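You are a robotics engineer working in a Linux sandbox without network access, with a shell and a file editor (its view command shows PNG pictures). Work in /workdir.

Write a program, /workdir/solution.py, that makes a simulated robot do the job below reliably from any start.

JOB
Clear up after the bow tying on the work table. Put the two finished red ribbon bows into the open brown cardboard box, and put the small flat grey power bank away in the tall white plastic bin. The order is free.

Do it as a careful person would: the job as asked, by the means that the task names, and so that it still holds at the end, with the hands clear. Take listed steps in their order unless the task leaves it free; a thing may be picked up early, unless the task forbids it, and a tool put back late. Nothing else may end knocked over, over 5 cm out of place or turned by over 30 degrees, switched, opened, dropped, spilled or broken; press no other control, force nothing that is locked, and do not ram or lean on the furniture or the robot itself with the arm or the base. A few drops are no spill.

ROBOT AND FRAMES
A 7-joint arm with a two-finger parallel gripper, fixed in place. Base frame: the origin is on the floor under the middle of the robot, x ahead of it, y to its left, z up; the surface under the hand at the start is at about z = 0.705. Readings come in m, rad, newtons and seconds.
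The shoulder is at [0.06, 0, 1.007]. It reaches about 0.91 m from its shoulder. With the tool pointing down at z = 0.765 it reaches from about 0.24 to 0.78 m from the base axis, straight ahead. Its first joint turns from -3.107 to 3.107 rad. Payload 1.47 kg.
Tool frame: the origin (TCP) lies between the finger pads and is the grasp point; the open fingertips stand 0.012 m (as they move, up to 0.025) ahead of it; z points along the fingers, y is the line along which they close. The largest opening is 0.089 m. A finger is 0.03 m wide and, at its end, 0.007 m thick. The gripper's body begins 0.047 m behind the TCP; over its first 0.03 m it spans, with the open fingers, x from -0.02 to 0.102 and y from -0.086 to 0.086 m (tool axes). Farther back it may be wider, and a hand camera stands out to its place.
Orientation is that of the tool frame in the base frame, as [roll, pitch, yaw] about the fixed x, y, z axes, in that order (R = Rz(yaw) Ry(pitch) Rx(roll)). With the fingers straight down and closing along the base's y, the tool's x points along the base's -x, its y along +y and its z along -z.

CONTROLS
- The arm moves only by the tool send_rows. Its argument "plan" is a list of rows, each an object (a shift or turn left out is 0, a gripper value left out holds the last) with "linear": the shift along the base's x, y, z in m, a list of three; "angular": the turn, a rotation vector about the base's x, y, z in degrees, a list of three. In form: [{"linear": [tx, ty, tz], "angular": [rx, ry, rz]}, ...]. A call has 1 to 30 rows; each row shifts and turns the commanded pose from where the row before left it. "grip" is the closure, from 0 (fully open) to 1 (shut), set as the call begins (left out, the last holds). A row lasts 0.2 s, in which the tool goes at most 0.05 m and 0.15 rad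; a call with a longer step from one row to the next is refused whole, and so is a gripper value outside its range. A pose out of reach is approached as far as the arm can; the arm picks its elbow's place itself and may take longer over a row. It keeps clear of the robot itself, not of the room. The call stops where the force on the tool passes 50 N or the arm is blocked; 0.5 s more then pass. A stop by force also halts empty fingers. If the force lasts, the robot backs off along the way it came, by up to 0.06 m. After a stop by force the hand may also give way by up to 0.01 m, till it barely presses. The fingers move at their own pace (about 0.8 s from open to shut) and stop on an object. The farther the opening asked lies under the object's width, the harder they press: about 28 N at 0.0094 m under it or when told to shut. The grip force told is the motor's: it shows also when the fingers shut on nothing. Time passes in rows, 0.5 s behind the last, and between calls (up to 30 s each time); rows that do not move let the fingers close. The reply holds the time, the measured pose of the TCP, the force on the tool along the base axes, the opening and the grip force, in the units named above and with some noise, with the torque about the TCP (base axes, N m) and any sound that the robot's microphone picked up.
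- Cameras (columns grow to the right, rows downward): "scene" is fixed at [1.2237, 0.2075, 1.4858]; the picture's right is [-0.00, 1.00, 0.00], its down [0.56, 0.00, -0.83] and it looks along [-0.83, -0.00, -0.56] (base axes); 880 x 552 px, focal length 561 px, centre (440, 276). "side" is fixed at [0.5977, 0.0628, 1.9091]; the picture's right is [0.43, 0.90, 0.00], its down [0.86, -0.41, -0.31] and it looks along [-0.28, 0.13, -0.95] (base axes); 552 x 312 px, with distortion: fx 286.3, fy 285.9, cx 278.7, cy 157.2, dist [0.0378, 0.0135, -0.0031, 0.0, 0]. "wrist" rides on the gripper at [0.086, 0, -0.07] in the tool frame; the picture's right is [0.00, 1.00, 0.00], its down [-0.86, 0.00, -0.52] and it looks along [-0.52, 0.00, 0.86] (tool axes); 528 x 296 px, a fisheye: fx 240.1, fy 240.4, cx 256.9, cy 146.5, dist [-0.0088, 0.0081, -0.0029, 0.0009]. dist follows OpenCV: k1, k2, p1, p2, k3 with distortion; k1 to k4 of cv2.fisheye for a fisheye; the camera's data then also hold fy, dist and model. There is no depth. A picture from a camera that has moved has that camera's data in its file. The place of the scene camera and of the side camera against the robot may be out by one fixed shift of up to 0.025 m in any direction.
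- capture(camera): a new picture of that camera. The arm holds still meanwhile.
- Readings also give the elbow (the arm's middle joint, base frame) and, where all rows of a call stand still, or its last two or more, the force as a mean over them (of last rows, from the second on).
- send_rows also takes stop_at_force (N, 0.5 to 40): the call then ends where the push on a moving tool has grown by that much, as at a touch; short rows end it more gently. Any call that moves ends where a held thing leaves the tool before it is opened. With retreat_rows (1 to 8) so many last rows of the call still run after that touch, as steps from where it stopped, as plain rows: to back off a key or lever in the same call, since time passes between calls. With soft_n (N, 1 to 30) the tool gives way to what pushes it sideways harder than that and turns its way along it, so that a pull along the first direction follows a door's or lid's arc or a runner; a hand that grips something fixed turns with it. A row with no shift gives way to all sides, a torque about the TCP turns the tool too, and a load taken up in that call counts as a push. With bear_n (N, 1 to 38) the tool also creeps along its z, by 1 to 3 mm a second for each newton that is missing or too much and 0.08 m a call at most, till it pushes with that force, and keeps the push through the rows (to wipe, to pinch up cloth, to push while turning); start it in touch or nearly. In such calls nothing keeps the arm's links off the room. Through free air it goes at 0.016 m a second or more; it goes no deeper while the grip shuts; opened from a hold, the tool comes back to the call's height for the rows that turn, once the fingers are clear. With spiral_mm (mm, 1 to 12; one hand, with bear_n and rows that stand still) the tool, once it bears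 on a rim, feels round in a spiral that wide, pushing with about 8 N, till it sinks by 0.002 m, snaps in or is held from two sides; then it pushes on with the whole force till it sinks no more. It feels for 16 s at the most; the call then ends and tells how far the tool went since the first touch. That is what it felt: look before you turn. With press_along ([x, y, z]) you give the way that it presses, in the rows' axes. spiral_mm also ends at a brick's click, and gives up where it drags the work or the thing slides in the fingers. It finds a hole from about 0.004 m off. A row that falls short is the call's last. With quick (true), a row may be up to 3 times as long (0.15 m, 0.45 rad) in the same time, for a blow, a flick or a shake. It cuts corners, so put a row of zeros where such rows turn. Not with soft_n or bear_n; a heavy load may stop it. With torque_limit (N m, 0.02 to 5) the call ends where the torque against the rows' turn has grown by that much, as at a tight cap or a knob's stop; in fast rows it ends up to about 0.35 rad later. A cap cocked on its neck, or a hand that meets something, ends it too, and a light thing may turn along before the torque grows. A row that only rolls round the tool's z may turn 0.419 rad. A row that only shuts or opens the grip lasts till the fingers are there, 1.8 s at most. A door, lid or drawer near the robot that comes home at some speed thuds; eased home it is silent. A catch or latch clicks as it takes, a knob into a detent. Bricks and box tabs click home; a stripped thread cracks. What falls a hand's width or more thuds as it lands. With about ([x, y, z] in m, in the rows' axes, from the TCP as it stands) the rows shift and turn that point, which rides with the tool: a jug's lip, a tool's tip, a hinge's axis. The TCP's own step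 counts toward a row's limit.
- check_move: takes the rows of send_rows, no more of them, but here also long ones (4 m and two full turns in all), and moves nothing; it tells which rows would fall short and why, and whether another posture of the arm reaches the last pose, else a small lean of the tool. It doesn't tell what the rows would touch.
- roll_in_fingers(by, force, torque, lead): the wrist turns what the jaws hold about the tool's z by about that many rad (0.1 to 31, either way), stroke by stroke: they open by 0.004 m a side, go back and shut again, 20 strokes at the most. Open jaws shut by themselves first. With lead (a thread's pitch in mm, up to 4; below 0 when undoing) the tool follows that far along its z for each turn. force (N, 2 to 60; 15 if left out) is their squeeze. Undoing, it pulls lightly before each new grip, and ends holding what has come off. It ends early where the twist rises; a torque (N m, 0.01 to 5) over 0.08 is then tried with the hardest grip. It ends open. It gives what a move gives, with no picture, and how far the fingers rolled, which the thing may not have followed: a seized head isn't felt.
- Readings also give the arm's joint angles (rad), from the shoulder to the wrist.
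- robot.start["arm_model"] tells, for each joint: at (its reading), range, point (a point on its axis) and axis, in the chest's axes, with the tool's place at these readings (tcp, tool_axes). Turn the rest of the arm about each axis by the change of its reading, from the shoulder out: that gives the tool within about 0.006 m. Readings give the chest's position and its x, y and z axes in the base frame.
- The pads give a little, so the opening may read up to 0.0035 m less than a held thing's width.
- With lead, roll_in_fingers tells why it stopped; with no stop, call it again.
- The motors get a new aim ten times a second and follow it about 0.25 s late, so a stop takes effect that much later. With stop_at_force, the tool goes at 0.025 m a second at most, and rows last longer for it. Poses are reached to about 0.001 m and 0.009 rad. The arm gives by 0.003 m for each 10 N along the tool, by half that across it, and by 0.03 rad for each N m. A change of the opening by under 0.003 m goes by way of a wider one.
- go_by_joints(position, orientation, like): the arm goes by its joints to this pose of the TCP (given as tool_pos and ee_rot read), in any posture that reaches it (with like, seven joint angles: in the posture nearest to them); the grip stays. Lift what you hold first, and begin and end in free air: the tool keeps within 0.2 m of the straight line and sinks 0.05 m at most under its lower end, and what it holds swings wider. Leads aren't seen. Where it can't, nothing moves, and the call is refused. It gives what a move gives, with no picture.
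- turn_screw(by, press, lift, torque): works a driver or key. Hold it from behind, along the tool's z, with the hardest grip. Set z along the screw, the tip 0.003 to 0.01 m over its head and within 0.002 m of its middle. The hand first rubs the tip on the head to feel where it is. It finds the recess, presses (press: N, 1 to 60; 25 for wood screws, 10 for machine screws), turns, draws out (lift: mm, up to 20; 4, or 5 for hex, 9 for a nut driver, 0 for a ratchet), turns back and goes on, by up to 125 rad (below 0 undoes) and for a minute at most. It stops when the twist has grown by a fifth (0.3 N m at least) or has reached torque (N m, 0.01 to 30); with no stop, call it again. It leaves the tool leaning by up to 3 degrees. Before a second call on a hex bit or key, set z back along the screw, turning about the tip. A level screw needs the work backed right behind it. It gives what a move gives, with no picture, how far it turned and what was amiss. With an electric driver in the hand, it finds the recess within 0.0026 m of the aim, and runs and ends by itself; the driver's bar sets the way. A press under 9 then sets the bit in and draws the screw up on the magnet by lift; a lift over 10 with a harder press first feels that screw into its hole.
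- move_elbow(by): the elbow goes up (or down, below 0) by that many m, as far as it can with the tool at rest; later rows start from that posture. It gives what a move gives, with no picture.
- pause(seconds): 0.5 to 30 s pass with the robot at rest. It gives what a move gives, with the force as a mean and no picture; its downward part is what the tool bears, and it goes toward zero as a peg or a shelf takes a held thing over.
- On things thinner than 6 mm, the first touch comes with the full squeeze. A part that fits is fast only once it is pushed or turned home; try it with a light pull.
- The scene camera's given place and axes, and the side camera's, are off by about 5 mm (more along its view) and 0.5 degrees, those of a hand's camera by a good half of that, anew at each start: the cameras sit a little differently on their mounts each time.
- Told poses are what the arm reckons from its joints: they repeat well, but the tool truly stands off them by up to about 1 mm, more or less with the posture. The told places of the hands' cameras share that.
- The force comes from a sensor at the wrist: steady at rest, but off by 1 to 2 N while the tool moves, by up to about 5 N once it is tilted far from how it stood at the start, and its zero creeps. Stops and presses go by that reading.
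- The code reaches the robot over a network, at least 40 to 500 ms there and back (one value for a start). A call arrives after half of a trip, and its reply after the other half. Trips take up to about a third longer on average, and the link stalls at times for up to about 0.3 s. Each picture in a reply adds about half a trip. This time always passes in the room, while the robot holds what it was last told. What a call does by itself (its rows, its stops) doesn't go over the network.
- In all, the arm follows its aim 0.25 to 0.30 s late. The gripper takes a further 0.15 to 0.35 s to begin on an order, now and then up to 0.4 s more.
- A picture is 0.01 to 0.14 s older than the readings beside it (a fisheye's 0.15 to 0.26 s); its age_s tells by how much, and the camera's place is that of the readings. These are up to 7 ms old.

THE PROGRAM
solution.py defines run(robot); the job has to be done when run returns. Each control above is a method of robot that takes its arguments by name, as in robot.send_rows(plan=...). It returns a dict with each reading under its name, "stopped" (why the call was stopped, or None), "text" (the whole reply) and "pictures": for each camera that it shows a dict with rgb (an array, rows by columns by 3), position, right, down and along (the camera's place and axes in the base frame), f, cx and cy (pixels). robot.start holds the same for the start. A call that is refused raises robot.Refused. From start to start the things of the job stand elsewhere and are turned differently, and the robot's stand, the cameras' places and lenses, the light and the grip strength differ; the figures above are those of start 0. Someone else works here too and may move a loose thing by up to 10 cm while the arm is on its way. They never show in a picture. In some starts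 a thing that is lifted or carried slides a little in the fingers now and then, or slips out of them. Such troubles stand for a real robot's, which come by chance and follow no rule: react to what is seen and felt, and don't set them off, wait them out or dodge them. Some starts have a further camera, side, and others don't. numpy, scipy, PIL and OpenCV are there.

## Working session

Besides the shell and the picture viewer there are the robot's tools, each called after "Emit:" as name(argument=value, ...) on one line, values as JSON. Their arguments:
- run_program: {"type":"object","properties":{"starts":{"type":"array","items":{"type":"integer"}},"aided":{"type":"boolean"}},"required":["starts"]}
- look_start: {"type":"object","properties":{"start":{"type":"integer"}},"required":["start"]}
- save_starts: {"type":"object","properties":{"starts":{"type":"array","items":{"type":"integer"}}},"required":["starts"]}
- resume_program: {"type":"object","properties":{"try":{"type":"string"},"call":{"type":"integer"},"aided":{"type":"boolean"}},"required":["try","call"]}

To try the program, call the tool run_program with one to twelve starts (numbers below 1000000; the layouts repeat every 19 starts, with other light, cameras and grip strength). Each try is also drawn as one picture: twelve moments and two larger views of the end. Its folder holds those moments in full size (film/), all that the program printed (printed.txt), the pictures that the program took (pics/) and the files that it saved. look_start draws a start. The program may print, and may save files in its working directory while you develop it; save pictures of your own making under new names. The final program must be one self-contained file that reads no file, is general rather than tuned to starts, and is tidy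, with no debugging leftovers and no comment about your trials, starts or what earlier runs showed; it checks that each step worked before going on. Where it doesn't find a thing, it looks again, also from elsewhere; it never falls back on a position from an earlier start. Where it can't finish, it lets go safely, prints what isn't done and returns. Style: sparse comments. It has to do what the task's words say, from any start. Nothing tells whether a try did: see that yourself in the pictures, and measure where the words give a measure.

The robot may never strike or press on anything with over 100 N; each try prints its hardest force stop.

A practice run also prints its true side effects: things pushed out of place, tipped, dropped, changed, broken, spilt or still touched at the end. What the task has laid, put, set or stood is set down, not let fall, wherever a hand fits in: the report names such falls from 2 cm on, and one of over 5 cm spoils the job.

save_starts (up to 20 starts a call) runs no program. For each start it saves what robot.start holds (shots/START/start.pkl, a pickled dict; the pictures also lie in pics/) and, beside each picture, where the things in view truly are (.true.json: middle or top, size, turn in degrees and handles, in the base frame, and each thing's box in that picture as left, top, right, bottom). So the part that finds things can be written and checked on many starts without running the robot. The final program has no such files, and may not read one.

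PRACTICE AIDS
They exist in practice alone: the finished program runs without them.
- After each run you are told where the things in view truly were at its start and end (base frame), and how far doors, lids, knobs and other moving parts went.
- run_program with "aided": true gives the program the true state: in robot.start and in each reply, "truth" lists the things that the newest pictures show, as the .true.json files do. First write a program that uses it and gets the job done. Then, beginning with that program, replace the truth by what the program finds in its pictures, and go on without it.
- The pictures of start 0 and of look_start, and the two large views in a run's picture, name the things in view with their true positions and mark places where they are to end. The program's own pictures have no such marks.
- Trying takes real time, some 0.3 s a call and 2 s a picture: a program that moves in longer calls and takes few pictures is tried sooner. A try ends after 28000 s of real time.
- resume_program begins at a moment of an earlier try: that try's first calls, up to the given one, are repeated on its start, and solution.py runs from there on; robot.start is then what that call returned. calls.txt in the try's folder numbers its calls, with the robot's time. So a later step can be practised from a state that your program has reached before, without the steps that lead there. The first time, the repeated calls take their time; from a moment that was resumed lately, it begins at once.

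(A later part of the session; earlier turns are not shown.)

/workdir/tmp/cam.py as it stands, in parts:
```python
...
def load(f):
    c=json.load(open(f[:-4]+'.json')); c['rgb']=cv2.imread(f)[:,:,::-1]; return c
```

```bash
cd /workdir && cat src/p5.py tmp/debug.py
```

```text
# ---------------------------------------------------------------- the job

class Job:
    def __init__(self, robot):
        self.robot, self.arm = robot, Arm(robot)
        self.tint = self.mount = None
        self.ground = self.box = self.bin = self.bank = None
        self.bows, self.boxed = [], 0.0
        self.bank_last_at = self.taken_from = self.floor = None
        self.bank_in_bin = False

    def go(self, goal):
        arm, things = self.arm, [self.box, self.bin, self.bank]
        arm.move(*route(arm.pose, goal,
                        lambda poses: gaps(poses, arm.opening, arm.load, things, self.ground)))

    def look(self):
        camera = dict(self.robot.capture(camera="wrist")["pictures"]["wrist"])
        position, axes = self.arm.measured()
        if self.tint is None:
            self.tint = table_tint(camera["rgb"])
            start = self.robot.start
            self.mount = mount_error([
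                (View(camera, self.tint, []), position, axes),
                (View(start["pictures"]["wrist"], self.tint, []), *Arm(self.robot).measured())])
        camera["position"] = np.asarray(camera["position"]) - axes @ self.mount
        hidden = hand_outlines(self.arm.reply["width"])
        if self.arm.load:
            hidden.append(self.arm.load.corners)
        return View(camera, self.tint, [carry(points, position, axes) for points in hidden])

    def survey(self):
        """Looks over the table, from more and more places as long as something is missing."""
        self.arm.grip(FULL_OPENING)
        views = []
        for azimuth, radius, height in VIEWPOINTS:
            self.go(np.r_[from_polar(azimuth, radius), height, azimuth, LOOK_DOWN])
            views.append(self.look())
            if len(views) >= 2 and self.identify(views):
                return

    def identify(self, views):
        ground = self.ground = Ground(views)

        def find(shape, least, middle=SHOULDER + [0.4, 0, 0], half=0.95):
            return [t for t in search(views, shape, middle, half, ground.on_table) if t.score > least]

        self.bin = best_of(find(BIN, 0.45))
        if self.bin:
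            views = [view.without(self.bin) for view in views]
        self.box = best_of(find(BOX, 0.5))
        self.bows = ground.bows(self.box)
        self.boxed = red_in_box(views, self.box).sum() if self.box else 0.0
        self.bank = None
        if not self.bank_in_bin:
            found, last = find(FLAT, 0.55), self.bank_last_at
            if last is not None:
                found += find(ON_EDGE, 0.55, last, 0.3) + find(ON_END, 0.55, last, 0.15)
                found = [t._replace(score=t.score - 0.4 * np.linalg.norm(t.centre - last)) for t in found]
            self.bank = best_of(found)
        if self.bank:
            self.bank_last_at = self.bank.centre
            ground.leave_out(self.bank)
        bows_seen = len(self.bows) + self.boxed > BOW_COUNT - 0.8
        return self.bin and self.box and bows_seen and (self.bank or self.bank_in_bin)

    def sight(self, thing, view=None):
        """Where a thing is now: it may have been moved since it was last seen."""
        view = view or self.look()
        if thing.shape is None:
            found = bows_near([view], thing.centre, 0.02, 0.001)
            found = found or bows_near([view], thing.centre, 0.13, 0.002)
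            if not found:
                raise Retry("a bow is not where it was")
            return found[0]
        sure, least = (0.52, 0.42) if thing.shape is BIN else (0.65, 0.5)
        seen = polish([view], thing)
        if seen.score < sure:
            shapes = [thing.shape] if thing.shape.hollow else [FLAT, ON_EDGE, ON_END]
            found = best_of([t for shape in shapes
                             for t in search([view], shape, thing.centre, 0.14, self.ground.on_table)])
            if found and found.score > seen.score + 0.05:
                seen = polish([view], found)
        if seen.score < least or seen.shape is not thing.shape:
            raise Retry("a thing is not as it was")
        return seen._replace(yaw=thing.yaw + wrap(seen.yaw - thing.yaw, 180))

    def surround(self, thing, plan):
        """Brings the open fingers round a thing, following it if it moves meanwhile."""
        arm, grip = self.arm, None
        for _ in range(5):
            grip = grip or plan(thing)
            self.go(raised(grip_pose(thing, grip), 0.07))
            arm.grip(grip.opening)
            before, thing = thing, self.sight(thing)
            if shift(before, thing) < 0.02:
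                pose = grip_pose(thing, grip)
                arm.move(raised(pose, 0.06))
                arrived = arm.follow([pose], step=0.005, stop_at_force=4)
                before, thing = thing, self.sight(thing)
                if arrived and shift(before, thing) < 0.012:
                    return thing, grip
                arm.move(raised(arm.pose, 0.07), step=0.015)
            if shift(before, thing) >= 0.02:
                grip = None
        raise Retry("the fingers did not get round it")

    def take(self, openings, widths, load, lift):
        """Closes the fingers, checks that they hold something of the right width, and lifts."""
        arm = self.arm
        self.taken_from = (arm.pose, arm.opening)
        for opening in openings:
            arm.grip(opening)
        if not widths[0] < arm.reply["width"] < widths[1]:
            arm.grip(self.taken_from[1])
            raise Retry("the grip missed")
        arm.load = load
        arm.move(raised(arm.pose, lift), step=0.02)

    def release(self, opening, lift):
        self.arm.load = None
        self.arm.grip(opening)
        self.arm.move(raised(self.arm.pose, lift), step=0.015)

    def move_bow(self, bow):
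        arm = self.arm
        around = plane(np.r_[bow.centre[:2], TABLE], 0.04, 0.04, 0.01)
        support = TABLE if self.ground.at(self.ground.bare, around).mean() > 0.2 else FLOOR
        bow, grip = self.surround(bow, lambda seen: plan_bow_grip(seen, support, [self.box, self.bin]))
        tails = np.sign(spin(bow.yaw)[:, 1] @ spin(arm.pose[3])[:, 1])
        self.take(BOW_OPENINGS, (0.0114, 0.02), HELD_BOW, 0.09)
        for _ in range(4):
            pose = plan_bow_release(self.box, self.free_end, tails, arm.pose[3])
            self.go(raised(pose, 0.17))
            before, self.box = self.box, self.sight(self.box)
            if shift(before, self.box) > 0.025:
                continue
            pose = plan_bow_release(self.box, self.free_end, tails, arm.pose[3])
            arm.move(raised(pose, 0.10), step=0.02)
            arrived = arm.follow([pose], step=0.005, stop_at_force=4)
            if not arm.holding():
                raise Retry("it slipped out of the fingers")
            beneath = plane(np.r_[pose[:2], FLOOR], 0.04, 0.05, 0.005, pose[3])
            cardboard = colour_map([self.look()], lambda c: brown(c) + red(c), beneath, unseen=1.0)
            if arrived and cardboard.mean() > 0.8:
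                self.release(0.03, 0.12)
                self.free_end = -self.free_end
                return
            arm.move(raised(pose, 0.17), step=0.02)
        raise Retry("the bow could not be laid in the box")

    def move_bows(self):
        self.free_end = (-1, 1)[red_in_box(self.ground.views, self.box).argmin()]
        for bow in self.bows:
            self.move_bow(bow)

    def look_into_bin(self):
        self.arm.grip(FULL_OPENING)
        for _ in range(3):
            azimuth = polar(self.bin.centre)[0]
            heading = azimuth + wrap(self.bin.yaw - azimuth, 180)
            place = self.bin.centre - 0.045 * spin(heading)[:, 0]
            self.go(at_height(np.r_[place[:2], 1.14, heading, LOOK_DOWN], 1.14))
            view = self.look()
            before, self.bin = self.bin, self.sight(self.bin, view)
            if shift(before, self.bin) < 0.03:
                return BinFloor(view, self.bin)
        raise Retry("the bin is not where it was")

    def take_bank(self, plan):
        def plan_for(seen):
            self.bank, self.bank_last_at = seen, seen.centre
            self.ground.leave_out(seen)
            return plan(seen)

        bank, grip = self.surround(self.bank, plan_for)
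        width = BANK_WIDTH if bank.shape is FLAT else BANK_THICKNESS
        load, self.bank = held_bank(bank, self.arm.pose), None
        self.take([width - 0.0105], (width - 0.005, width + 0.004), load, 0.08)
        return grip

    def stand_bank_up(self):
        plans = []

        def plan(bank):
            plans.append(plan_stand_up(bank, [self.box, self.bin], self.ground))
            return plans[-1][0]

        self.take_bank(plan)
        grip, pose, bank = plans[-1]
        pose[:3] = bank.centre - tool_axes(pose) @ self.arm.load.centre
        self.go(raised(pose, 0.05))
        if not self.arm.touch_down(pose, 0.02):
            raise Retry("the power bank did not come to rest on the table")
        self.bank, self.bank_last_at = bank, bank.centre
        self.release(grip.opening, 0.08)

    def lower_into_bin(self, pitch):
        """True once the held bank has been let go at the bottom, False if the bin has moved."""
        arm = self.arm
        landing, cost, short = plan_landing(self.bin, self.floor, arm.load, pitch)
        if cost > IMPOSSIBLE:
            raise Retry("the bottom of the bin is out of reach")
        way = plan_descent(self.bin, landing, arm.load)
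        self.go(way[0])
        planned_for, self.bin = self.bin, self.sight(self.bin)
        if shift(planned_for, self.bin) > 0.008:
            return False
        try:
            arm.move(*way[1:4], step=0.005, stop_at_force=6)
            self.bin = self.sight(self.bin)
            if shift(planned_for, self.bin) > 0.015:
                return False
            arm.move(*way[4:], step=0.005, stop_at_force=6)
            if short:
                arm.move(landing, step=0.005, stop_at_force=4)
            elif not arm.touch_down(landing, 0.02):
                raise Retry("the power bank did not come to rest in the bin")
            arm.load = None
            arm.grip(0.032)
            return True
        finally:
            for_retreat = [pose for pose in way[::-1] if pose[2] > arm.pose[2]]
            arm.follow(for_retreat, step=0.012)

    def move_bank(self):
        self.floor = self.look_into_bin()
        for _ in range(2):
            if self.bank.shape is not ON_END:
                self.stand_bank_up()
        if self.bank.shape is not ON_END:
            raise Retry("the power bank has not been stood up")
        grip = self.take_bank(lambda bank: plan_top_grip(bank, [self.box, self.bin], self.bin, self.floor))
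        if not any(self.lower_into_bin(grip.pitch) for _ in range(4)):
            raise Retry("the bin kept moving")
        self.check_bin()

    def check_bin(self):
        self.bank_in_bin = self.look_into_bin().change(self.floor) > 0.0004

    def recover(self):
        """Puts back whatever is still held, and lifts the hand clear."""
        arm = self.arm
        if arm.holding():
            pose, opening = self.taken_from
            self.go(raised(pose, 0.07))
            if arm.load is HELD_BOW:
                arm.follow([raised(pose, 0.003)], step=0.005, stop_at_force=4)
            else:
                arm.touch_down(pose, 0.02)
            arm.grip(opening)
        arm.load = None
        if arm.pose[2] < 0.9:
            arm.follow([raised(arm.pose, 0.08)], step=0.015)

    def left_to_do(self):
        left = []
        if self.bows or self.boxed < BOW_COUNT - 0.8:
            left.append("the bows are not both in the box")
        if not self.bank_in_bin:
            left.append("the power bank is not in the bin")
        return left


def run(robot):
    job = Job(robot)
    bow_tries = bank_tries = 0
    for _ in range(14):
        try:
            job.survey()
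            if job.bows and job.box and bow_tries < 5:
                bow_tries += 1
                job.move_bows()
            elif job.bank and job.bin and bank_tries < 6:
                bank_tries += 1
                job.move_bank()
            else:
                if job.floor and job.bin and not job.bank and not job.bank_in_bin:
                    job.check_bin()
                break
        except (Retry, robot.Refused) as trouble:
            print("Looking again:", trouble)
            job.recover()
    left = job.left_to_do()
    print("Not done: " + "; ".join(left) if left else "Done.")


# ---- development logging (not part of the final program)
import pickle, time as _time, traceback
_run = run
def _fmt(x):
    if isinstance(x, Thing):
        names={id(BOX):'BOX',id(BIN):'BIN',id(FLAT):'FLAT',id(ON_EDGE):'EDGE',id(ON_END):'END',id(None):'bow'}
        return '%s(%.3f %.3f %.0f s%.2f)'%(names[id(x.shape)],x.centre[0],x.centre[1],x.yaw,x.score)
    if isinstance(x,np.ndarray): return str(np.round(x,3).tolist())
    if isinstance(x,Grip): return 'Grip(%s)'%' '.join('%.3g'%v for v in x)
    if isinstance(x,(list,tuple)): return '['+', '.join(map(_fmt,x))+']'
    if isinstance(x,(float,np.floating)): return '%.4g'%x
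    return str(x)
def run(robot):
    f=open('log.txt','w'); L=[]; last={}; G=globals(); saved=[]
    def log(*a): print(*map(_fmt,a),file=f,flush=True)
    class R:
        Refused=robot.Refused; start=robot.start; n=0
        def send_rows(s,**k):
            r=robot.send_rows(**k); s.n+=1; last['r']=r
            A=Rotation.from_euler('xyz',r['ee_rot']).as_matrix()
            log(' %d t%.0f n%d'%(s.n,r['clock'],len(k['plan'])),np.array(r['tool_pos']),'h%.0f p%.0f'%(np.degrees(np.arctan2(A[0,1],-A[1,1])),np.degrees(np.arcsin(A[2,0]))),'F',np.round(r['force'],1),'w%.4f g%.0f'%(r['width'],r['grasp_force']),'q',np.degrees(r['joint angles']).round().astype(int).tolist().__str__().replace(' ',''),r['stopped'] or '',[str(r[x])[:90] for x in r if x.startswith(('out of','sound'))] or '')
            return r
        def capture(s,**k):
            o=robot.capture(**k); s.n+=1; r=last.get('r',robot.start)
            L.append(dict(n=s.n,cam=o['pictures']['wrist'],truth=o.get('truth'),reply={k:v for k,v in r.items() if k not in('pictures','truth')}))
            log(' %d PIC %d'%(s.n,len(L)-1),*['%s(%.3f %.3f %.3f y%s t%s)'%(t['name'].split()[-1],*t['centre'],t.get('yaw'),t.get('tilt')) for t in o.get('truth',[]) if t['name'].split()[-1] in('bow','box','bin','bank')])
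            return o
    def wrapm(owner,name,after):
        old=owner[name] if isinstance(owner,dict) else getattr(owner,name)
        def new(*a,**k):
            try: out=old(*a,**k)
            except Retry as e: log('RETRY in',name,e); raise
            log(name,*after(a,out)); return out
        put=(lambda v: owner.__setitem__(name,v)) if isinstance(owner,dict) else (lambda v: setattr(owner,name,v))
        put(new); saved.append((put,old))
    wrapm(Job,'identify',lambda a,o:(a[0].bin,a[0].box,a[0].bank,a[0].bows,'boxed',a[0].boxed,'mount',a[0].mount))
    wrapm(Job,'sight',lambda a,o:(o,'shift',shift(a[1],o)))
    for n in ('move_bow','stand_bank_up','move_bank','recover','surround','lower_into_bin'): wrapm(Job,n,lambda a,o:('done',))
    wrapm(BinFloor,'change',lambda a,o:(o,))
    wrapm(G,'plan_stand_up',lambda a,o:o); wrapm(G,'plan_top_grip',lambda a,o:(o,))
    try: _run(R())
    except Exception: log(traceback.format_exc()); raise
    finally:
        for put,old in saved: put(old)
        pickle.dump(L,open('log.pkl','wb'))
```

```bash
cd /workdir && ls runs | head -80 && cat tmp/expbase.py && cat solution.py | tail -60 && python - <<'E'
import json
d=json.load(open('shots/0/pics/000_scene.true.json')) if __import__('os').path.exists('shots/0/pics/000_scene.true.json') else None
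print(json.dumps(d)[:3500])
E
ls shots/0 shots/0/pics
```

```text
002_start0
003_start0
004_start0
004_start1
004_start3
005_start0
006_start0
007_start0
008_start3
009_start3
011_start38
011_start39
011_start40
011_start41
011_start42
011_start43
011_start44
011_start45
011_start46
011_start47
012_start48
012_start49
012_start50
012_start51
012_start52
012_start53
012_start54
012_start55
012_start56
013_start38
013_start39
014_start39

import pickle
class X:
    def __init__(s,robot):
        s.r=robot; s.arm=Arm(robot); s.L=[]; s.f=open('log.txt','w'); s.T=robot.start['truth']
    def log(s,*a): print(*a,file=s.f,flush=True)
    def st(s,tag=''):
        r=s.arm.reply; s.log(tag,'t%.0f'%r['clock'],np.round(r['tool_pos'],4).tolist(),'F',np.round(r['force'],1).tolist(),'w%.4f g%.1f'%(r['width'],r['grasp_force']),(r['stopped'] or '')[:60])
    def go(s,*w,**k): s.arm.follow([np.array(p,float) for p in w],**k); s.st()
    def grip(s,w): s.arm.grip(w); s.st('grip')
    def cap(s,c='wrist'):
        o=s.r.capture(camera=c); s.T=o['truth']; s.L.append(dict(cam=o['pictures'][c],truth=o['truth'],reply={k:v for k,v in s.arm.reply.items() if k not in('pictures','truth')}))
        pickle.dump(s.L,open('log.pkl','wb'))
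        s.log('PIC',len(s.L)-1,*['%s(%.3f %.3f %.4f y%s t%s)'%(t['name'].split()[-1],*t['centre'],t.get('yaw'),t.get('tilt')) for t in s.T if t['name'].split()[-1] in('bow','box')])
        room = gaps(raised(poses, lift), *situation)
        costs.append(np.sum(8 * excess(-room, -wanted, wanted) + IMPOSSIBLE * (room < 0.004), 0)
                     + strain(raised(poses, lift)))
    return np.max(costs, 0)


def at_height(pose, z):
    """The pose raised to z, drawn in toward the base as far as the arm's reach demands."""
    azimuth, radius = polar(pose)
    options = np.tile(pose, (12, 1))
    options[:, :2] = from_polar(azimuth, radius - 0.02 * np.arange(12))
    options[:, 2] = max(z, pose[2])
    return options[np.argmax(posture(options).stretch < 0.63)]


def route(start, goal, clearance):
    """The cheapest clear way: direct, or up, across and down."""
    ways = [[goal]]
    for z in np.arange(min(start[2], goal[2]) + 0.03, 1.24, 0.035):
        up, down = at_height(start, z), at_height(goal, z)
        ways += [[up, down, goal], [up, goal], [down, goal]]
    least = np.minimum(clearance(np.array([start, goal])).min(1), 0.012)[:, None] - 0.003
    costs = []
    for way in ways:
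        poses = densify([start, *way])
        room = clearance(poses)
        toll = 1 + excess(-room, -0.04, 0.01).sum(0) + 3 * strain(poses)
        costs.append(np.sum(toll[1:] * np.diff(travel_lengths(poses))) + 1e3 * np.any(room < least))
    if min(costs) > 1e3:
        raise Retry("there is no clear way")
    return ways[np.argmin(costs)]

import pickle
class X:
    def __init__(s,robot):
        s.r=robot; s.arm=Arm(robot); s.L=[]; s.f=open('log.txt','w'); s.T=robot.start['truth']
    def log(s,*a): print(*a,file=s.f,flush=True)
    def st(s,tag=''):
        r=s.arm.reply; s.log(tag,'t%.0f'%r['clock'],np.round(r['tool_pos'],4).tolist(),'F',np.round(r['force'],1).tolist(),'w%.4f g%.1f'%(r['width'],r['grasp_force']),(r['stopped'] or '')[:60])
    def go(s,*w,**k): s.arm.follow([np.array(p,float) for p in w],**k); s.st()
    def grip(s,w): s.arm.grip(w); s.st('grip')
    def cap(s,c='wrist'):
        o=s.r.capture(camera=c); s.T=o['truth']; s.L.append(dict(cam=o['pictures'][c],truth=o['truth'],reply={k:v for k,v in s.arm.reply.items() if k not in('pictures','truth')}))
        pickle.dump(s.L,open('log.pkl','wb'))
        s.log('PIC',len(s.L)-1,*['%s(%.3f %.3f %.4f y%s t%s)'%(t['name'].split()[-1],*t['centre'],t.get('yaw'),t.get('tilt')) for t in s.T if t['name'].split()[-1] in('bow','box')])
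def run(robot):
    x=X(robot)
    x.go([.55,.1,1.0,0,0]); x.go([.64,.137,.85,0,-35],[.63,.137,.765,0,-45]); x.cap()
    x.go([.63,.137,.85,0,-35],[.636,.137,.82,96,0]); x.grip(.034)
    x.go([.636,.137,.744,96,0],step=.01); x.cap()
    for w in (.02,.0105): x.grip(w)
    x.cap(); x.go([.636,.137,.83,96,0],step=.02); x.cap()
    x.go([.62,.137,1.08,0,0]); x.cap('scene'); x.cap()
    x.go([.62,.137,1.08,0,35]); x.cap('scene')
    c=np.array([.386,.009]); u=spin(77.)[:2,0]; v=spin(77.)[:2,1]
    x.go([*(c),.92,77,0]); x.go([*(c-.0*u),.785,77,0],step=.01); x.cap()
    x.go([*(c-.025*u),.765,77,0],step=.005); x.cap()
    x.go([*(c-.052*u),.748,77,0],step=.005); x.cap()
    x.grip(.03); x.go([*(c-.052*u),.88,77,0],step=.015); x.cap()
    x.log([t for t in x.T if 'bow' in t['name'] or 'ring' in t['name'] or 'loop' in t['name']])
{"time_s": 0.0, "things": [{"name": "ribbon bow", "centre": [0.686, 0.137, 0.713], "size": [0.011, 0.016, 0.009], "yaw": 96.0, "tilt": 0, "foot_top_z": [0.709, 0.718], "box": [392, 477, 399, 487]}, {"name": "small packing box", "centre": [0.464, -0.073, 0.745], "size": [0.15, 0.22, 0.08], "yaw": -163.0, "tilt": 0, "foot_top_z": [0.705, 0.785], "box": [226, 319, 358, 427]}, {"name": "ribbon bow", "centre": [0.699, 0.23, 0.713], "size": [0.011, 0.016, 0.009], "yaw": -94.0, "tilt": 0, "foot_top_z": [0.709, 0.718], "box": [450, 484, 458, 494]}, {"name": "grey power bank", "centre": [0.4, 0.27, 0.715], "size": [0.112, 0.056, 0.02], "yaw": 90.0, "tilt": 0, "foot_top_z": [0.705, 0.725], "box": [443, 347, 499, 371]}, {"name": "white plastic bin", "centre": [0.369, 0.523, 0.84], "size": [0.283, 0.169, 0.27], "yaw": 87.0, "tilt": 0, "foot_top_z": [0.705, 0.975], "box": [528, 214, 712, 377]}]}
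shots/0:
pics
start.pkl

shots/0/pics:
000_scene.json
000_scene.png
000_scene.true.json
000_side.json
000_side.png
000_side.true.json
000_wrist.json
000_wrist.png
000_wrist.true.json
```

View /workdir/start0/pics/000_scene.png

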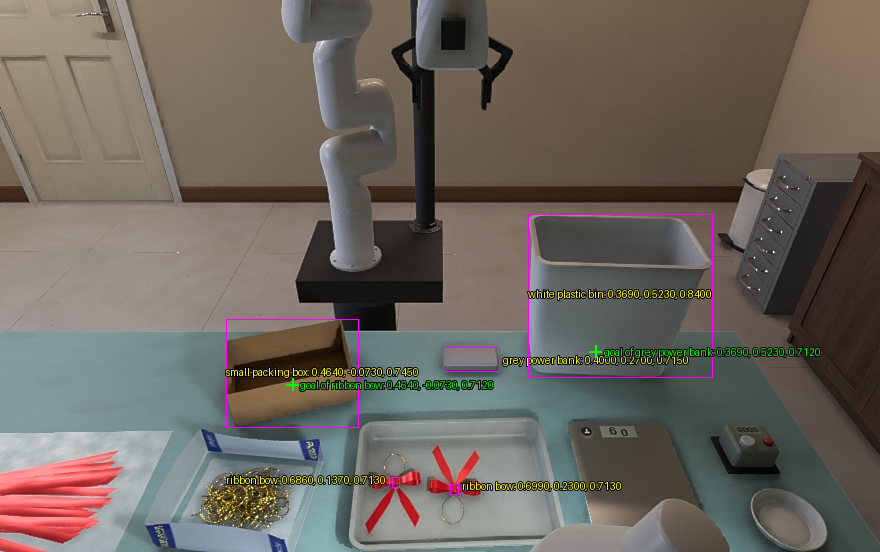

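```bash
cd /workdir && cat tmp/show.py; cat runs/014_start39/log.txt; ls runs/014_start39 runs/014_start39/pics; grep -n "" runs/013_start38/log.txt | head -40 | cut -c1-220
```

```text
import sys,pickle,cv2,numpy as np
# usage: show.py cols scale run:pic[:x0,y0,x1,y1] ...
cols,k=int(sys.argv[1]),float(sys.argv[2]); ims=[]; C={}
for a in sys.argv[3:]:
    p=a.split(':'); L=C.setdefault(p[0],None) or pickle.load(open(f'/workdir/runs/{p[0]}/log.pkl','rb')); C[p[0]]=L
    im=L[int(p[1])]['cam']['rgb']
    if len(p)>2: x0,y0,x1,y1=map(int,p[2].split(',')); im=im[y0:y1,x0:x1]
    im=cv2.resize(im,None,fx=k,fy=k,interpolation=cv2.INTER_CUBIC); im=(255*(im/255.)**.75).astype(np.uint8)
    cv2.putText(im,p[1],(4,14),0,.5,(255,255,0),1); ims.append(im)
H=max(i.shape[0] for i in ims); W=max(i.shape[1] for i in ims)
ims=[cv2.copyMakeBorder(i,0,H-i.shape[0],0,W-i.shape[1],0) for i in ims]
while len(ims)%cols: ims.append(ims[0]*0)
cv2.imwrite('/workdir/tmp/a.png',np.vstack([np.hstack(ims[j:j+cols]) for j in range(0,len(ims),cols)])[:,:,::-1])
 t8 [0.5502, 0.1001, 1.0006] F [-0.1, -0.3, -0.1] w0.0887 g0.0 
 t10 [0.6273, 0.1318, 0.8704] F [-0.9, -0.7, -0.4] w0.0887 g0.1 
PIC 0 bow(0.636 0.137 0.7130 y96.0 t0) box(0.386 0.009 0.7450 y-13.0 t0) bow(0.649 0.230 0.7130 y-94.0 t0)
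 t12 [0.6263, 0.1319, 0.8694] F [-0.6, -0.9, -0.6] w0.0887 g0.0 
grip t13 [0.6267, 0.1319, 0.8691] F [-0.5, -0.6, -0.5] w0.0340 g0.1 
 t27 [0.6388, 0.1374, 0.743] F [-0.2, -0.6, 0.3] w0.0340 g0.1 
PIC 1 bow(0.636 0.137 0.7130 y96.0 t0) box(0.386 0.009 0.7450 y-13.0 t0) bow(0.649 0.230 0.7130 y-94.0 t0)
grip t29 [0.6388, 0.1376, 0.7426] F [-0.1, 0.0, 0.2] w0.0200 g0.0 
grip t34 [0.6389, 0.1376, 0.743] F [-0.1, -0.3, 0.9] w0.0100 g0.1 
PIC 2 bow(0.639 0.137 0.7130 y97.0 t0) box(0.386 0.009 0.7450 y-13.0 t0) bow(0.650 0.231 0.7130 y-94.0 t0)
 t38 [0.6385, 0.1377, 0.8288] F [-0.1, -0.3, 0.1] w0.0100 g0.0 
PIC 3 bow(0.638 0.132 0.7130 y98.0 t0) box(0.386 0.009 0.7450 y-13.0 t0) bow(0.650 0.231 0.7130 y-94.0 t0)
 t42 [0.6228, 0.1381, 1.0795] F [-0.3, -0.4, -0.2] w0.0100 g0.0 
PIC 4 bow(0.638 0.132 0.7130 y98.0 t0) box(0.386 0.009 0.7450 y-13.0 t0) bow(0.650 0.231 0.7130 y-94.0 t0)
PIC 5 bow(0.638 0.132 0.7130 y98.0 t0) box(0.386 0.009 0.7450 y-13.0 t0) bow(0.650 0.231 0.7130 y-94.0 t0)
 t46 [0.6229, 0.1382, 1.0794] F [1.2, 0.1, 0.6] w0.0100 g0.1 
PIC 6 bow(0.638 0.132 0.7130 y98.0 t0) box(0.386 0.009 0.7450 y-13.0 t0) bow(0.650 0.231 0.7130 y-94.0 t0)
 t51 [0.3894, 0.0094, 0.9185] F [0.0, -0.1, -0.2] w0.0100 g0.0 
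 t54 [0.3883, 0.0095, 0.7842] F [0.0, 0.0, 0.1] w0.0100 g0.1 
PIC 7 bow(0.638 0.132 0.7130 y98.0 t0) box(0.431 0.051 0.7450 y-13.0 t0) bow(0.650 0.231 0.7130 y-94.0 t0)
 t57 [0.3831, -0.0149, 0.7646] F [0.1, -0.2, 0.2] w0.0100 g0.1 
PIC 8 bow(0.638 0.132 0.7130 y98.0 t0) box(0.431 0.051 0.7450 y-13.0 t0) bow(0.650 0.231 0.7130 y-94.0 t0)
 t60 [0.379, -0.0404, 0.7517] F [-0.8, 3.5, 10.0] w0.0105 g1.2 
PIC 9 bow(0.638 0.132 0.7130 y98.0 t0) box(0.430 0.041 0.7450 y-13.0 t0) bow(0.650 0.231 0.7130 y-94.0 t0)
grip t62 [0.3792, -0.0414, 0.7511] F [0.4, -0.1, 0.6] w0.0300 g0.0 
 t65 [0.3775, -0.0409, 0.8795] F [0.3, -0.3, -0.1] w0.0300 g0.1 
PIC 10 bow(0.638 0.132 0.7130 y98.0 t0) box(0.423 0.038 0.7450 y-16.0 t0) bow(0.650 0.231 0.7130 y-94.0 t0)
[{'name': 'ribbon bow', 'centre': [0.638, 0.132, 0.713], 'size': [0.011, 0.016, 0.009], 'yaw': 98.0, 'tilt': 0, 'foot_top_z': [0.709, 0.718]}, {'name': 'ribbon bow', 'centre': [0.65, 0.231, 0.713], 'size': [0.011, 0.016, 0.009], 'yaw': -94.0, 'tilt': 0, 'foot_top_z': [0.709, 0.718]}, {'name': 'gold elastic loop', 'centre': [0.639, -0.076, 0.72], 'corners': [[0.61, -0.062, 0.711], [0.631, -0.091, 0.72], [0.668, -0.098, 0.727], [0.632, -0.05, 0.715]], 'top_z': 0.729}, {'name': 'gold elastic loop', 'centre': [0.633, -0.087, 0.714], 'corners': [[0.619, -0.101, 0.712], [0.648, -0.114, 0.719], [0.658, -0.085, 0.717], [0.607, -0.061, 0.709]], 'top_z': 0.719}, {'name': 'gold elastic loop', 'centre': [0.633, -0.098, 0.71], 'corners': [[0.607, -0.095, 0.706], [0.658, -0.126, 0.713], [0.647, -0.089, 0.712], [0.617, -0.07, 0.709]], 'top_z': 0.714}, {'name': 'gold elastic loop', 'centre': [0.642, -0.101, 0.719], 'corners': [[0.615, -0.091, 0.712], [0.669, -0.123, 0.725], [0.67, -0.123, 0.724], [0.626, -0.077, 0.715]], 'top_z': 0.725}, {'name': 'gold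 elastic loop', 'centre': [0.635, -0.112, 0.713], 'corners': [[0.621, -0.091, 0.711], [0.626, -0.147, 0.711], [0.654, -0.117, 0.717], [0.649, -0.085, 0.715]], 'top_z': 0.717}, {'name': 'gold elastic loop', 'centre': [0.642, -0.059, 0.709], 'corners': [[0.629, -0.093, 0.71], [0.63, -0.093, 0.709], [0.662, -0.036, 0.709], [0.643, -0.028, 0.709]], 'top_z': 0.711}, {'name': 'gold elastic loop', 'centre': [0.64, -0.069, 0.707], 'corners': [[0.603, -0.071, 0.706], [0.603, -0.071, 0.706], [0.67, -0.078, 0.708], [0.668, -0.056, 0.706]], 'top_z': 0.708}, {'name': 'gold elastic loop', 'centre': [0.651, -0.057, 0.712], 'corners': [[0.62, -0.057, 0.709], [0.687, -0.068, 0.714], [0.687, -0.068, 0.715], [0.625, -0.04, 0.71]], 'top_z': 0.715}, {'name': 'gold elastic loop', 'centre': [0.653, -0.078, 0.718], 'corners': [[0.625, -0.071, 0.713], [0.684, -0.095, 0.721], [0.684, -0.095, 0.721], [0.64, -0.055, 0.714]], 'top_z': 0.722}, {'name': 'gold elastic loop', 'centre': [0.65, -0.108, 0.718], 'corners': [[0.646, -0.072, 0.717], [0.645, -0.139, 0.716], [0.663, -0.137, 0.717], [0.646, -0.072, 0.718]], 'top_z': 0.721}, {'name': 'gold elastic loop', 'centre': [0.654, -0.055, 0.708], 'corners': [[0.643, -0.043, 0.708], [0.623, -0.075, 0.707], [0.68, -0.057, 0.708], [0.677, -0.032, 0.708]], 'top_z': 0.709}]
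runs/014_start39:
calls.txt
film
film.png
log.pkl
log.txt
pics
printed.txt
solution.py

runs/014_start39/pics:
000_scene.json
000_scene.png
000_side.json
000_side.png
000_wrist.json
000_wrist.png
005_wrist.json
005_wrist.png
013_wrist.json
013_wrist.png
017_wrist.json
017_wrist.png
019_wrist.json
019_wrist.png
022_scene.json
022_scene.png
023_wrist.json
023_wrist.png
025_scene.json
025_scene.png
029_wrist.json
029_wrist.png
031_wrist.json
031_wrist.png
034_wrist.json
034_wrist.png
038_wrist.json
038_wrist.png
1: 1 t1 n1 [0.393, -0.092, 1.268] h-180 p-0 F [0.0, 0.0, 0.0] w0.0889 g0 q [-115,-38,48,75,35,127,129]  
2: 2 t7 n30 [0.438, 0.032, 1.199] h4 p31 F [-0.5, 0.1, 0.1] w0.0889 g0 q [-37,-46,24,123,28,71,-22]  
3: 3 t8 n2 [0.439, 0.033, 1.199] h5 p31 F [-0.3, 0.1, -0.4] w0.0889 g0 q [-37,-45,23,123,28,71,-23]  
4: 4 PIC 0 bow(0.686 0.137 0.713 y96.0 t0) box(0.464 -0.073 0.745 y-163.0 t0) bow(0.699 0.230 0.713 y-94.0 t0) bank(0.400 0.270 0.715 y90.0 t0) bin(0.369 0.523 0.840 y87.0 t0)
5: 5 t12 n15 [0.325, 0.424, 1.18] h58 p31 F [-0.2, 0.0, 0.1] w0.0889 g0 q [-13,-34,50,110,39,65,-27]  
6: 6 PIC 1 bow(0.686 0.137 0.713 y96.0 t0) box(0.464 -0.073 0.745 y-163.0 t0) bow(0.699 0.230 0.713 y-94.0 t0) bank(0.400 0.270 0.715 y90.0 t0) bin(0.369 0.523 0.840 y87.0 t0)
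7:identify BIN(0.369 0.525 86 s0.70) BOX(0.461 -0.076 107 s0.88) FLAT(0.400 0.270 90 s0.90) [bow(0.684 0.136 276 s1.24), bow(0.698 0.232 88 s1.23)] boxed 0 mount [0.001, -0.001, -0.004]
8: 7 t21 n20 [0.684, 0.135, 0.807] h96 p0 F [-0.3, -0.2, 0.0] w0.0889 g0 q [-15,50,39,81,-33,60,-66]  
9: 8 t22 n1 [0.684, 0.136, 0.807] h96 p0 F [-0.4, -0.3, 0.0] w0.0396 g0 q [-15,50,39,81,-33,61,-66]  
10: 9 PIC 2 bow(0.686 0.137 0.713 y96.0 t0) box(0.464 -0.073 0.745 y-163.0 t0) bow(0.699 0.230 0.713 y-94.0 t0) bank(0.400 0.270 0.715 y90.0 t0) bin(0.369 0.523 0.840 y87.0 t0)
11:sight bow(0.685 0.136 276 s1.09) shift 0.001
12: 10 t24 n5 [0.685, 0.136, 0.797] h96 p0 F [-0.3, -0.1, 0.0] w0.0396 g0 q [-14,51,38,81,-34,60,-66]  
13: 11 t28 n13 [0.685, 0.136, 0.737] h96 p0 F [-0.1, -0.2, -0.2] w0.0396 g0 q [-14,57,36,81,-37,54,-64]  
14: 12 PIC 3 bow(0.686 0.137 0.713 y96.0 t0) box(0.464 -0.073 0.745 y-163.0 t0) bow(0.699 0.230 0.713 y-94.0 t0) bank(0.400 0.270 0.715 y90.0 t0) bin(0.369 0.523 0.840 y87.0 t0)
15:sight bow(0.685 0.137 276 s0.93) shift 0.001
16:surround done
17: 13 t30 n1 [0.685, 0.136, 0.737] h96 p0 F [-0.2, 0.0, 0.1] w0.0216 g0 q [-14,57,36,81,-37,54,-64]  
18: 14 t31 n1 [0.686, 0.136, 0.741] h96 p0 F [0.1, -0.2, 4.7] w0.0176 g1 q [-14,57,36,81,-37,54,-64]  
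19: 15 t32 n1 [0.686, 0.136, 0.739] h96 p0 F [-0.7, -0.5, 15.5] w0.0143 g0 q [-14,57,36,81,-37,54,-64]  
20: 16 t33 n1 [0.76, -0.0, 0.907] h97 p0 F [-73.1, -7.4, 34.0] w0.0180 g0 q [-12,48,31,69,-32,47,-54] stopped in row 1: the simulation cannot go on; the commanded pose is now the measured one 
```

```bash
cd /workdir && python tmp/show.py 2 3.5 013_start38:2:170,110,350,260 013_start38:3:170,140,350,290 014_start39:1:170,140,350,290 014_start39:2:170,140,350,290; sed -n 1,70p runs/013_start39/log.txt | cut -c1-170
```

```text
 1 t1 n1 [0.312, -0.071, 1.293] h180 p-0 F [-0.2, 0.0, 0.0] w0.0887 g0 q [-36,-24,11,82,5,121,157]  
 2 t8 n30 [0.438, 0.032, 1.202] h4 p31 F [1.4, 0.4, 0.7] w0.0887 g0 q [14,-40,-5,124,-7,65,7]  
 3 t9 n2 [0.439, 0.033, 1.2] h5 p31 F [1.0, 0.3, 1.0] w0.0887 g0 q [14,-40,-6,125,-6,64,5]  
 4 PIC 0 bow(0.636 0.137 0.713 y96.0 t0) box(0.386 0.009 0.745 y-13.0 t0) bow(0.649 0.230 0.713 y-94.0 t0) bank(0.350 0.270 0.715 y90.0 t0) bin(0.330 0.698 0.840 y-81.0 t
 5 t13 n15 [0.325, 0.424, 1.18] h58 p31 F [-0.7, -0.6, 0.0] w0.0887 g0 q [39,-19,15,112,7,55,-5]  
 6 PIC 1 bow(0.636 0.137 0.713 y96.0 t0) box(0.386 0.009 0.745 y-13.0 t0) bow(0.649 0.230 0.713 y-94.0 t0) bank(0.350 0.270 0.715 y90.0 t0) bin(0.330 0.698 0.840 y-81.0 t
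identify BIN(0.330 0.698 99 s0.73) BOX(0.389 0.013 77 s0.87) FLAT(0.348 0.268 90 s0.88) [bow(0.634 0.134 276 s1.28), bow(0.646 0.230 88 s1.26)] boxed 0 mount [-0.001, -0.
 7 t22 n19 [0.634, 0.133, 0.808] h96 p0 F [0.0, -0.2, 0.0] w0.0887 g0 q [20,34,-8,98,7,49,-87]  
 8 t24 n1 [0.634, 0.134, 0.808] h96 p0 F [0.3, -0.2, 0.0] w0.0400 g0 q [20,34,-8,98,7,49,-87]  
 9 PIC 2 bow(0.636 0.137 0.713 y96.0 t0) box(0.386 0.009 0.745 y-13.0 t0) bow(0.649 0.230 0.713 y-94.0 t0) bank(0.350 0.270 0.715 y90.0 t0) bin(0.330 0.698 0.840 y-81.0 t
sight bow(0.638 0.135 276 s1.14) shift 0.004123
 10 t26 n5 [0.638, 0.135, 0.799] h96 p0 F [-0.2, -0.3, 0.1] w0.0400 g0 q [20,35,-8,97,7,48,-87]  
 11 t30 n13 [0.638, 0.135, 0.739] h96 p0 F [0.1, -0.3, 0.1] w0.0400 g0 q [19,42,-7,97,7,42,-87]  
 12 PIC 3 bow(0.636 0.137 0.713 y96.0 t0) box(0.386 0.009 0.745 y-13.0 t0) bow(0.649 0.230 0.713 y-94.0 t0) bank(0.350 0.270 0.715 y90.0 t0) bin(0.330 0.698 0.840 y-81.0 
sight bow(0.637 0.136 276 s0.99) shift 0.001414
surround done
 13 t32 n1 [0.638, 0.135, 0.739] h96 p0 F [-0.1, -0.3, 0.0] w0.0220 g0 q [19,42,-7,97,7,42,-87]  
 14 t33 n1 [0.638, 0.135, 0.739] h96 p0 F [0.1, -0.4, 0.1] w0.0180 g0 q [19,42,-7,97,7,42,-87]  
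 15 t35 n1 [0.638, 0.135, 0.739] h96 p0 F [0.2, -0.4, -0.1] w0.0147 g1 q [19,42,-7,97,7,42,-87]  
 16 t36 n1 [0.638, 0.135, 0.739] h96 p0 F [0.1, -0.1, 0.1] w0.0125 g7 q [19,42,-7,97,7,42,-87]  
 17 t39 n9 [0.638, 0.135, 0.828] h96 p-0 F [0.3, -0.4, 0.1] w0.0125 g7 q [21,33,-9,96,6,52,-87]  
 18 t43 n15 [0.369, -0.036, 0.913] h77 p-0 F [0.2, -0.3, -0.1] w0.0125 g6 q [11,-29,-17,152,-10,56,-76]  
 19 PIC 4 bow(0.369 -0.034 0.887 y77.0 t0) box(0.386 0.009 0.745 y-13.0 t0) bow(0.649 0.230 0.713 y-94.0 t0) bank(0.350 0.270 0.715 y90.0 t0) bin(0.330 0.698 0.840 y-81.0
sight BOX(0.387 0.011 77 s0.66) shift 0.003721
 20 t46 n8 [0.367, -0.038, 0.842] h77 p-0 F [0.0, -0.2, -0.1] w0.0125 g6 q [11,-20,-19,159,-10,41,-76]  
 21 t51 n21 [0.367, -0.037, 0.742] h77 p-0 F [-0.1, -0.1, 0.2] w0.0125 g7 q [15,3,-21,162,3,16,-86]  
 22 PIC 5 bow(0.367 -0.035 0.717 y77.0 t0) box(0.386 0.009 0.745 y-13.0 t0) bow(0.649 0.230 0.713 y-94.0 t0) bank(0.350 0.270 0.715 y90.0 t0) bin(0.330 0.698 0.840 y-81.0
 23 t53 n1 [0.367, -0.038, 0.742] h77 p-0 F [0.3, -0.1, -0.2] w0.0300 g0 q [15,3,-21,162,3,16,-86]  
 24 t56 n13 [0.366, -0.037, 0.862] h77 p-0 F [0.1, -0.5, 0.2] w0.0300 g0 q [11,-23,-19,158,-10,45,-76]  
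move_bow done
 25 t60 n15 [0.646, 0.231, 0.808] h88 p0 F [0.1, -0.2, 0.4] w0.0300 g0 q [27,41,-8,85,6,54,-70]  
 26 t62 n1 [0.646, 0.23, 0.808] h88 p0 F [0.1, -0.2, 0.2] w0.0400 g0 q [27,41,-8,85,6,54,-70]  
 27 PIC 6 bow(0.361 -0.034 0.722 y79.0 t17) box(0.385 0.009 0.746 y-14.0 t1) bow(0.649 0.230 0.713 y-94.0 t0) bank(0.350 0.270 0.715 y90.0 t0) bin(0.330 0.698 0.840 y-81.
sight bow(0.650 0.231 84 s1.11) shift 0.006916
 28 t64 n5 [0.65, 0.231, 0.798] h84 p0 F [0.3, -0.1, -0.2] w0.0400 g0 q [27,43,-8,84,7,54,-67]  
 29 t67 n13 [0.65, 0.232, 0.738] h84 p0 F [0.0, -0.3, 0.1] w0.0400 g0 q [27,49,-7,84,7,47,-67]  
 30 PIC 7 bow(0.361 -0.034 0.722 y79.0 t17) box(0.385 0.009 0.746 y-14.0 t1) bow(0.649 0.230 0.713 y-94.0 t0) bank(0.350 0.270 0.715 y90.0 t0) bin(0.330 0.698 0.840 y-81.
sight bow(0.650 0.233 88 s0.94) shift 0.004793
surround done
 31 t69 n1 [0.65, 0.232, 0.738] h84 p0 F [-0.2, -0.4, 0.0] w0.0220 g0 q [27,49,-7,84,7,47,-67]  
 32 t71 n1 [0.65, 0.232, 0.738] h84 p0 F [-0.1, -0.3, 0.1] w0.0180 g0 q [27,49,-7,84,7,47,-67]  
 33 t73 n1 [0.65, 0.231, 0.738] h84 p0 F [0.0, 0.3, 0.3] w0.0168 g0 q [27,49,-7,84,7,47,-67]  
 34 t75 n1 [0.65, 0.231, 0.738] h84 p0 F [0.1, -0.1, 0.3] w0.0125 g7 q [27,49,-7,84,7,47,-67]  
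 35 t77 n9 [0.65, 0.232, 0.828] h84 p0 F [0.2, 0.1, -0.2] w0.0125 g6 q [28,41,-9,83,7,57,-67]  
 36 t81 n14 [0.407, 0.06, 0.912] h77 p0 F [0.2, 0.0, -0.1] w0.0125 g7 q [25,-19,-15,145,-6,54,-62]  
 37 PIC 8 bow(0.361 -0.034 0.722 y79.0 t17) box(0.385 0.009 0.746 y-14.0 t1) bow(0.407 0.059 0.887 y-103.0 t0) bank(0.350 0.270 0.715 y90.0 t0) bin(0.330 0.698 0.840 y-81
sight BOX(0.385 0.009 77 s0.70) shift 0.002432
 38 t84 n8 [0.406, 0.058, 0.842] h77 p0 F [-0.2, -0.2, -0.1] w0.0125 g6 q [25,-11,-16,151,-5,39,-64]  
 39 t89 n21 [0.406, 0.058, 0.742] h77 p0 F [0.2, -0.3, -0.1] w0.0125 g8 q [25,8,-14,154,7,18,-72]  
 40 PIC 9 bow(0.361 -0.034 0.722 y79.0 t17) box(0.385 0.009 0.746 y-14.0 t1) bow(0.405 0.057 0.717 y-103.0 t1) bank(0.350 0.270 0.715 y90.0 t0) bin(0.330 0.698 0.840 y-81
 41 t91 n1 [0.406, 0.058, 0.742] h77 p0 F [0.1, -0.1, -0.1] w0.0300 g0 q [25,8,-14,154,7,18,-72]  
 42 t94 n13 [0.405, 0.058, 0.861] h77 p0 F [0.3, -0.1, -0.1] w0.0305 g0 q [24,-14,-15,150,-5,43,-63]  
move_bow done
 43 t96 n1 [0.405, 0.058, 0.861] h77 p0 F [0.1, -0.4, -0.2] w0.0885 g0 q [24,-14,-15,150,-5,43,-63]  
 44 t100 n16 [0.438, 0.034, 1.2] h5 p31 F [1.2, 0.3, 0.7] w0.0885 g0 q [6,-40,0,125,0,64,0]  
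 45 PIC 10 bow(0.350 -0.032 0.731 y81.0 t30) box(0.385 0.009 0.747 y-15.0 t1) bow(0.411 0.055 0.724 y-104.0 t19) bank(0.350 0.270 0.715 y90.0 t0) bin(0.330 0.698 0.840 y-
 46 t104 n15 [0.325, 0.425, 1.179] h58 p31 F [-0.3, -0.3, -0.4] w0.0885 g0 q [31,-19,22,112,11,55,-8]  
 47 PIC 11 bow(0.350 -0.032 0.731 y81.0 t30) box(0.385 0.009 0.747 y-15.0 t1) bow(0.411 0.055 0.724 y-104.0 t19) bank(0.350 0.270 0.715 y90.0 t0) bin(0.330 0.698 0.840 y-
identify BIN(0.330 0.698 99 s0.73) BOX(0.387 0.012 75 s0.84) FLAT(0.348 0.268 90 s0.88) [] boxed 1.627 mount [-0.001, -0.0, -0.004]
 48 t110 n1 [0.325, 0.425, 1.179] h58 p31 F [-0.5, -0.5, -0.1] w0.0885 g0 q [31,-19,22,112,11,55,-8]  
 49 t113 n10 [0.337, 0.655, 1.14] h98 p31 F [-1.2, -0.8, -0.5] w0.0885 g0 q [45,34,29,56,0,67,-32]  
 50 PIC 12 bow(0.350 -0.032 0.731 y81.0 t30) box(0.385 0.009 0.747 y-15.0 t1) bow(0.411 0.055 0.724 y-104.0 t19) bank(0.350 0.270 0.715 y90.0 t0) bin(0.330 0.698 0.840 y-
sight BIN(0.331 0.697 99 s0.67) shift 0.0027
plan_stand_up Grip(0 -35 0.025 0.732 0.08) [0.442, 0.402, 0.786, 105.0, 55.0] END(0.438 0.418 195 s1.00)
 51 t119 n18 [0.348, 0.293, 0.802] h90 p-35 F [2.2, 0.7, 0.7] w0.0885 g0 q [40,27,17,113,-26,75,-18]  
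 52 t120 n1 [0.348, 0.293, 0.802] h90 p-35 F [2.4, 0.5, 0.5] w0.0805 g0 q [40,27,17,113,-26,75,-18]  
 53 PIC 13 bow(0.350 -0.032 0.731 y81.0 t30) box(0.385 0.009 0.747 y-15.0 t1) bow(0.411 0.055 0.724 y-104.0 t19) bank(0.350 0.270 0.715 y90.0 t0) bin(0.330 0.698 0.840 y-
sight FLAT(0.351 0.265 90 s0.81) shift 0.004277
 54 t122 n5 [0.351, 0.29, 0.792] h90 p-35 F [2.3, 0.7, 0.5] w0.0805 g0 q [40,28,17,113,-27,74,-18]  
 55 t126 n13 [0.351, 0.291, 0.746] h90 p-35 F [2.0, 0.6, 0.7] w0.0805 g0 q [40,33,16,113,-29,69,-15] stopped in row 12: the force on the tool changed by as much as was asTraceback (most recent call last):
  File "/workdir/tmp/show.py", line 5, in <module>
    p=a.split(':'); L=C.setdefault(p[0],None) or pickle.load(open(f'/workdir/runs/{p[0]}/log.pkl','rb')); C[p[0]]=L
                                                             ~~~~^^^^^^^^^^^^^^^^^^^^^^^^^^^^^^^^^^^^^^
FileNotFoundError: [Errno 2] No such file or directory: '/workdir/runs/013_start38/log.pkl'
```

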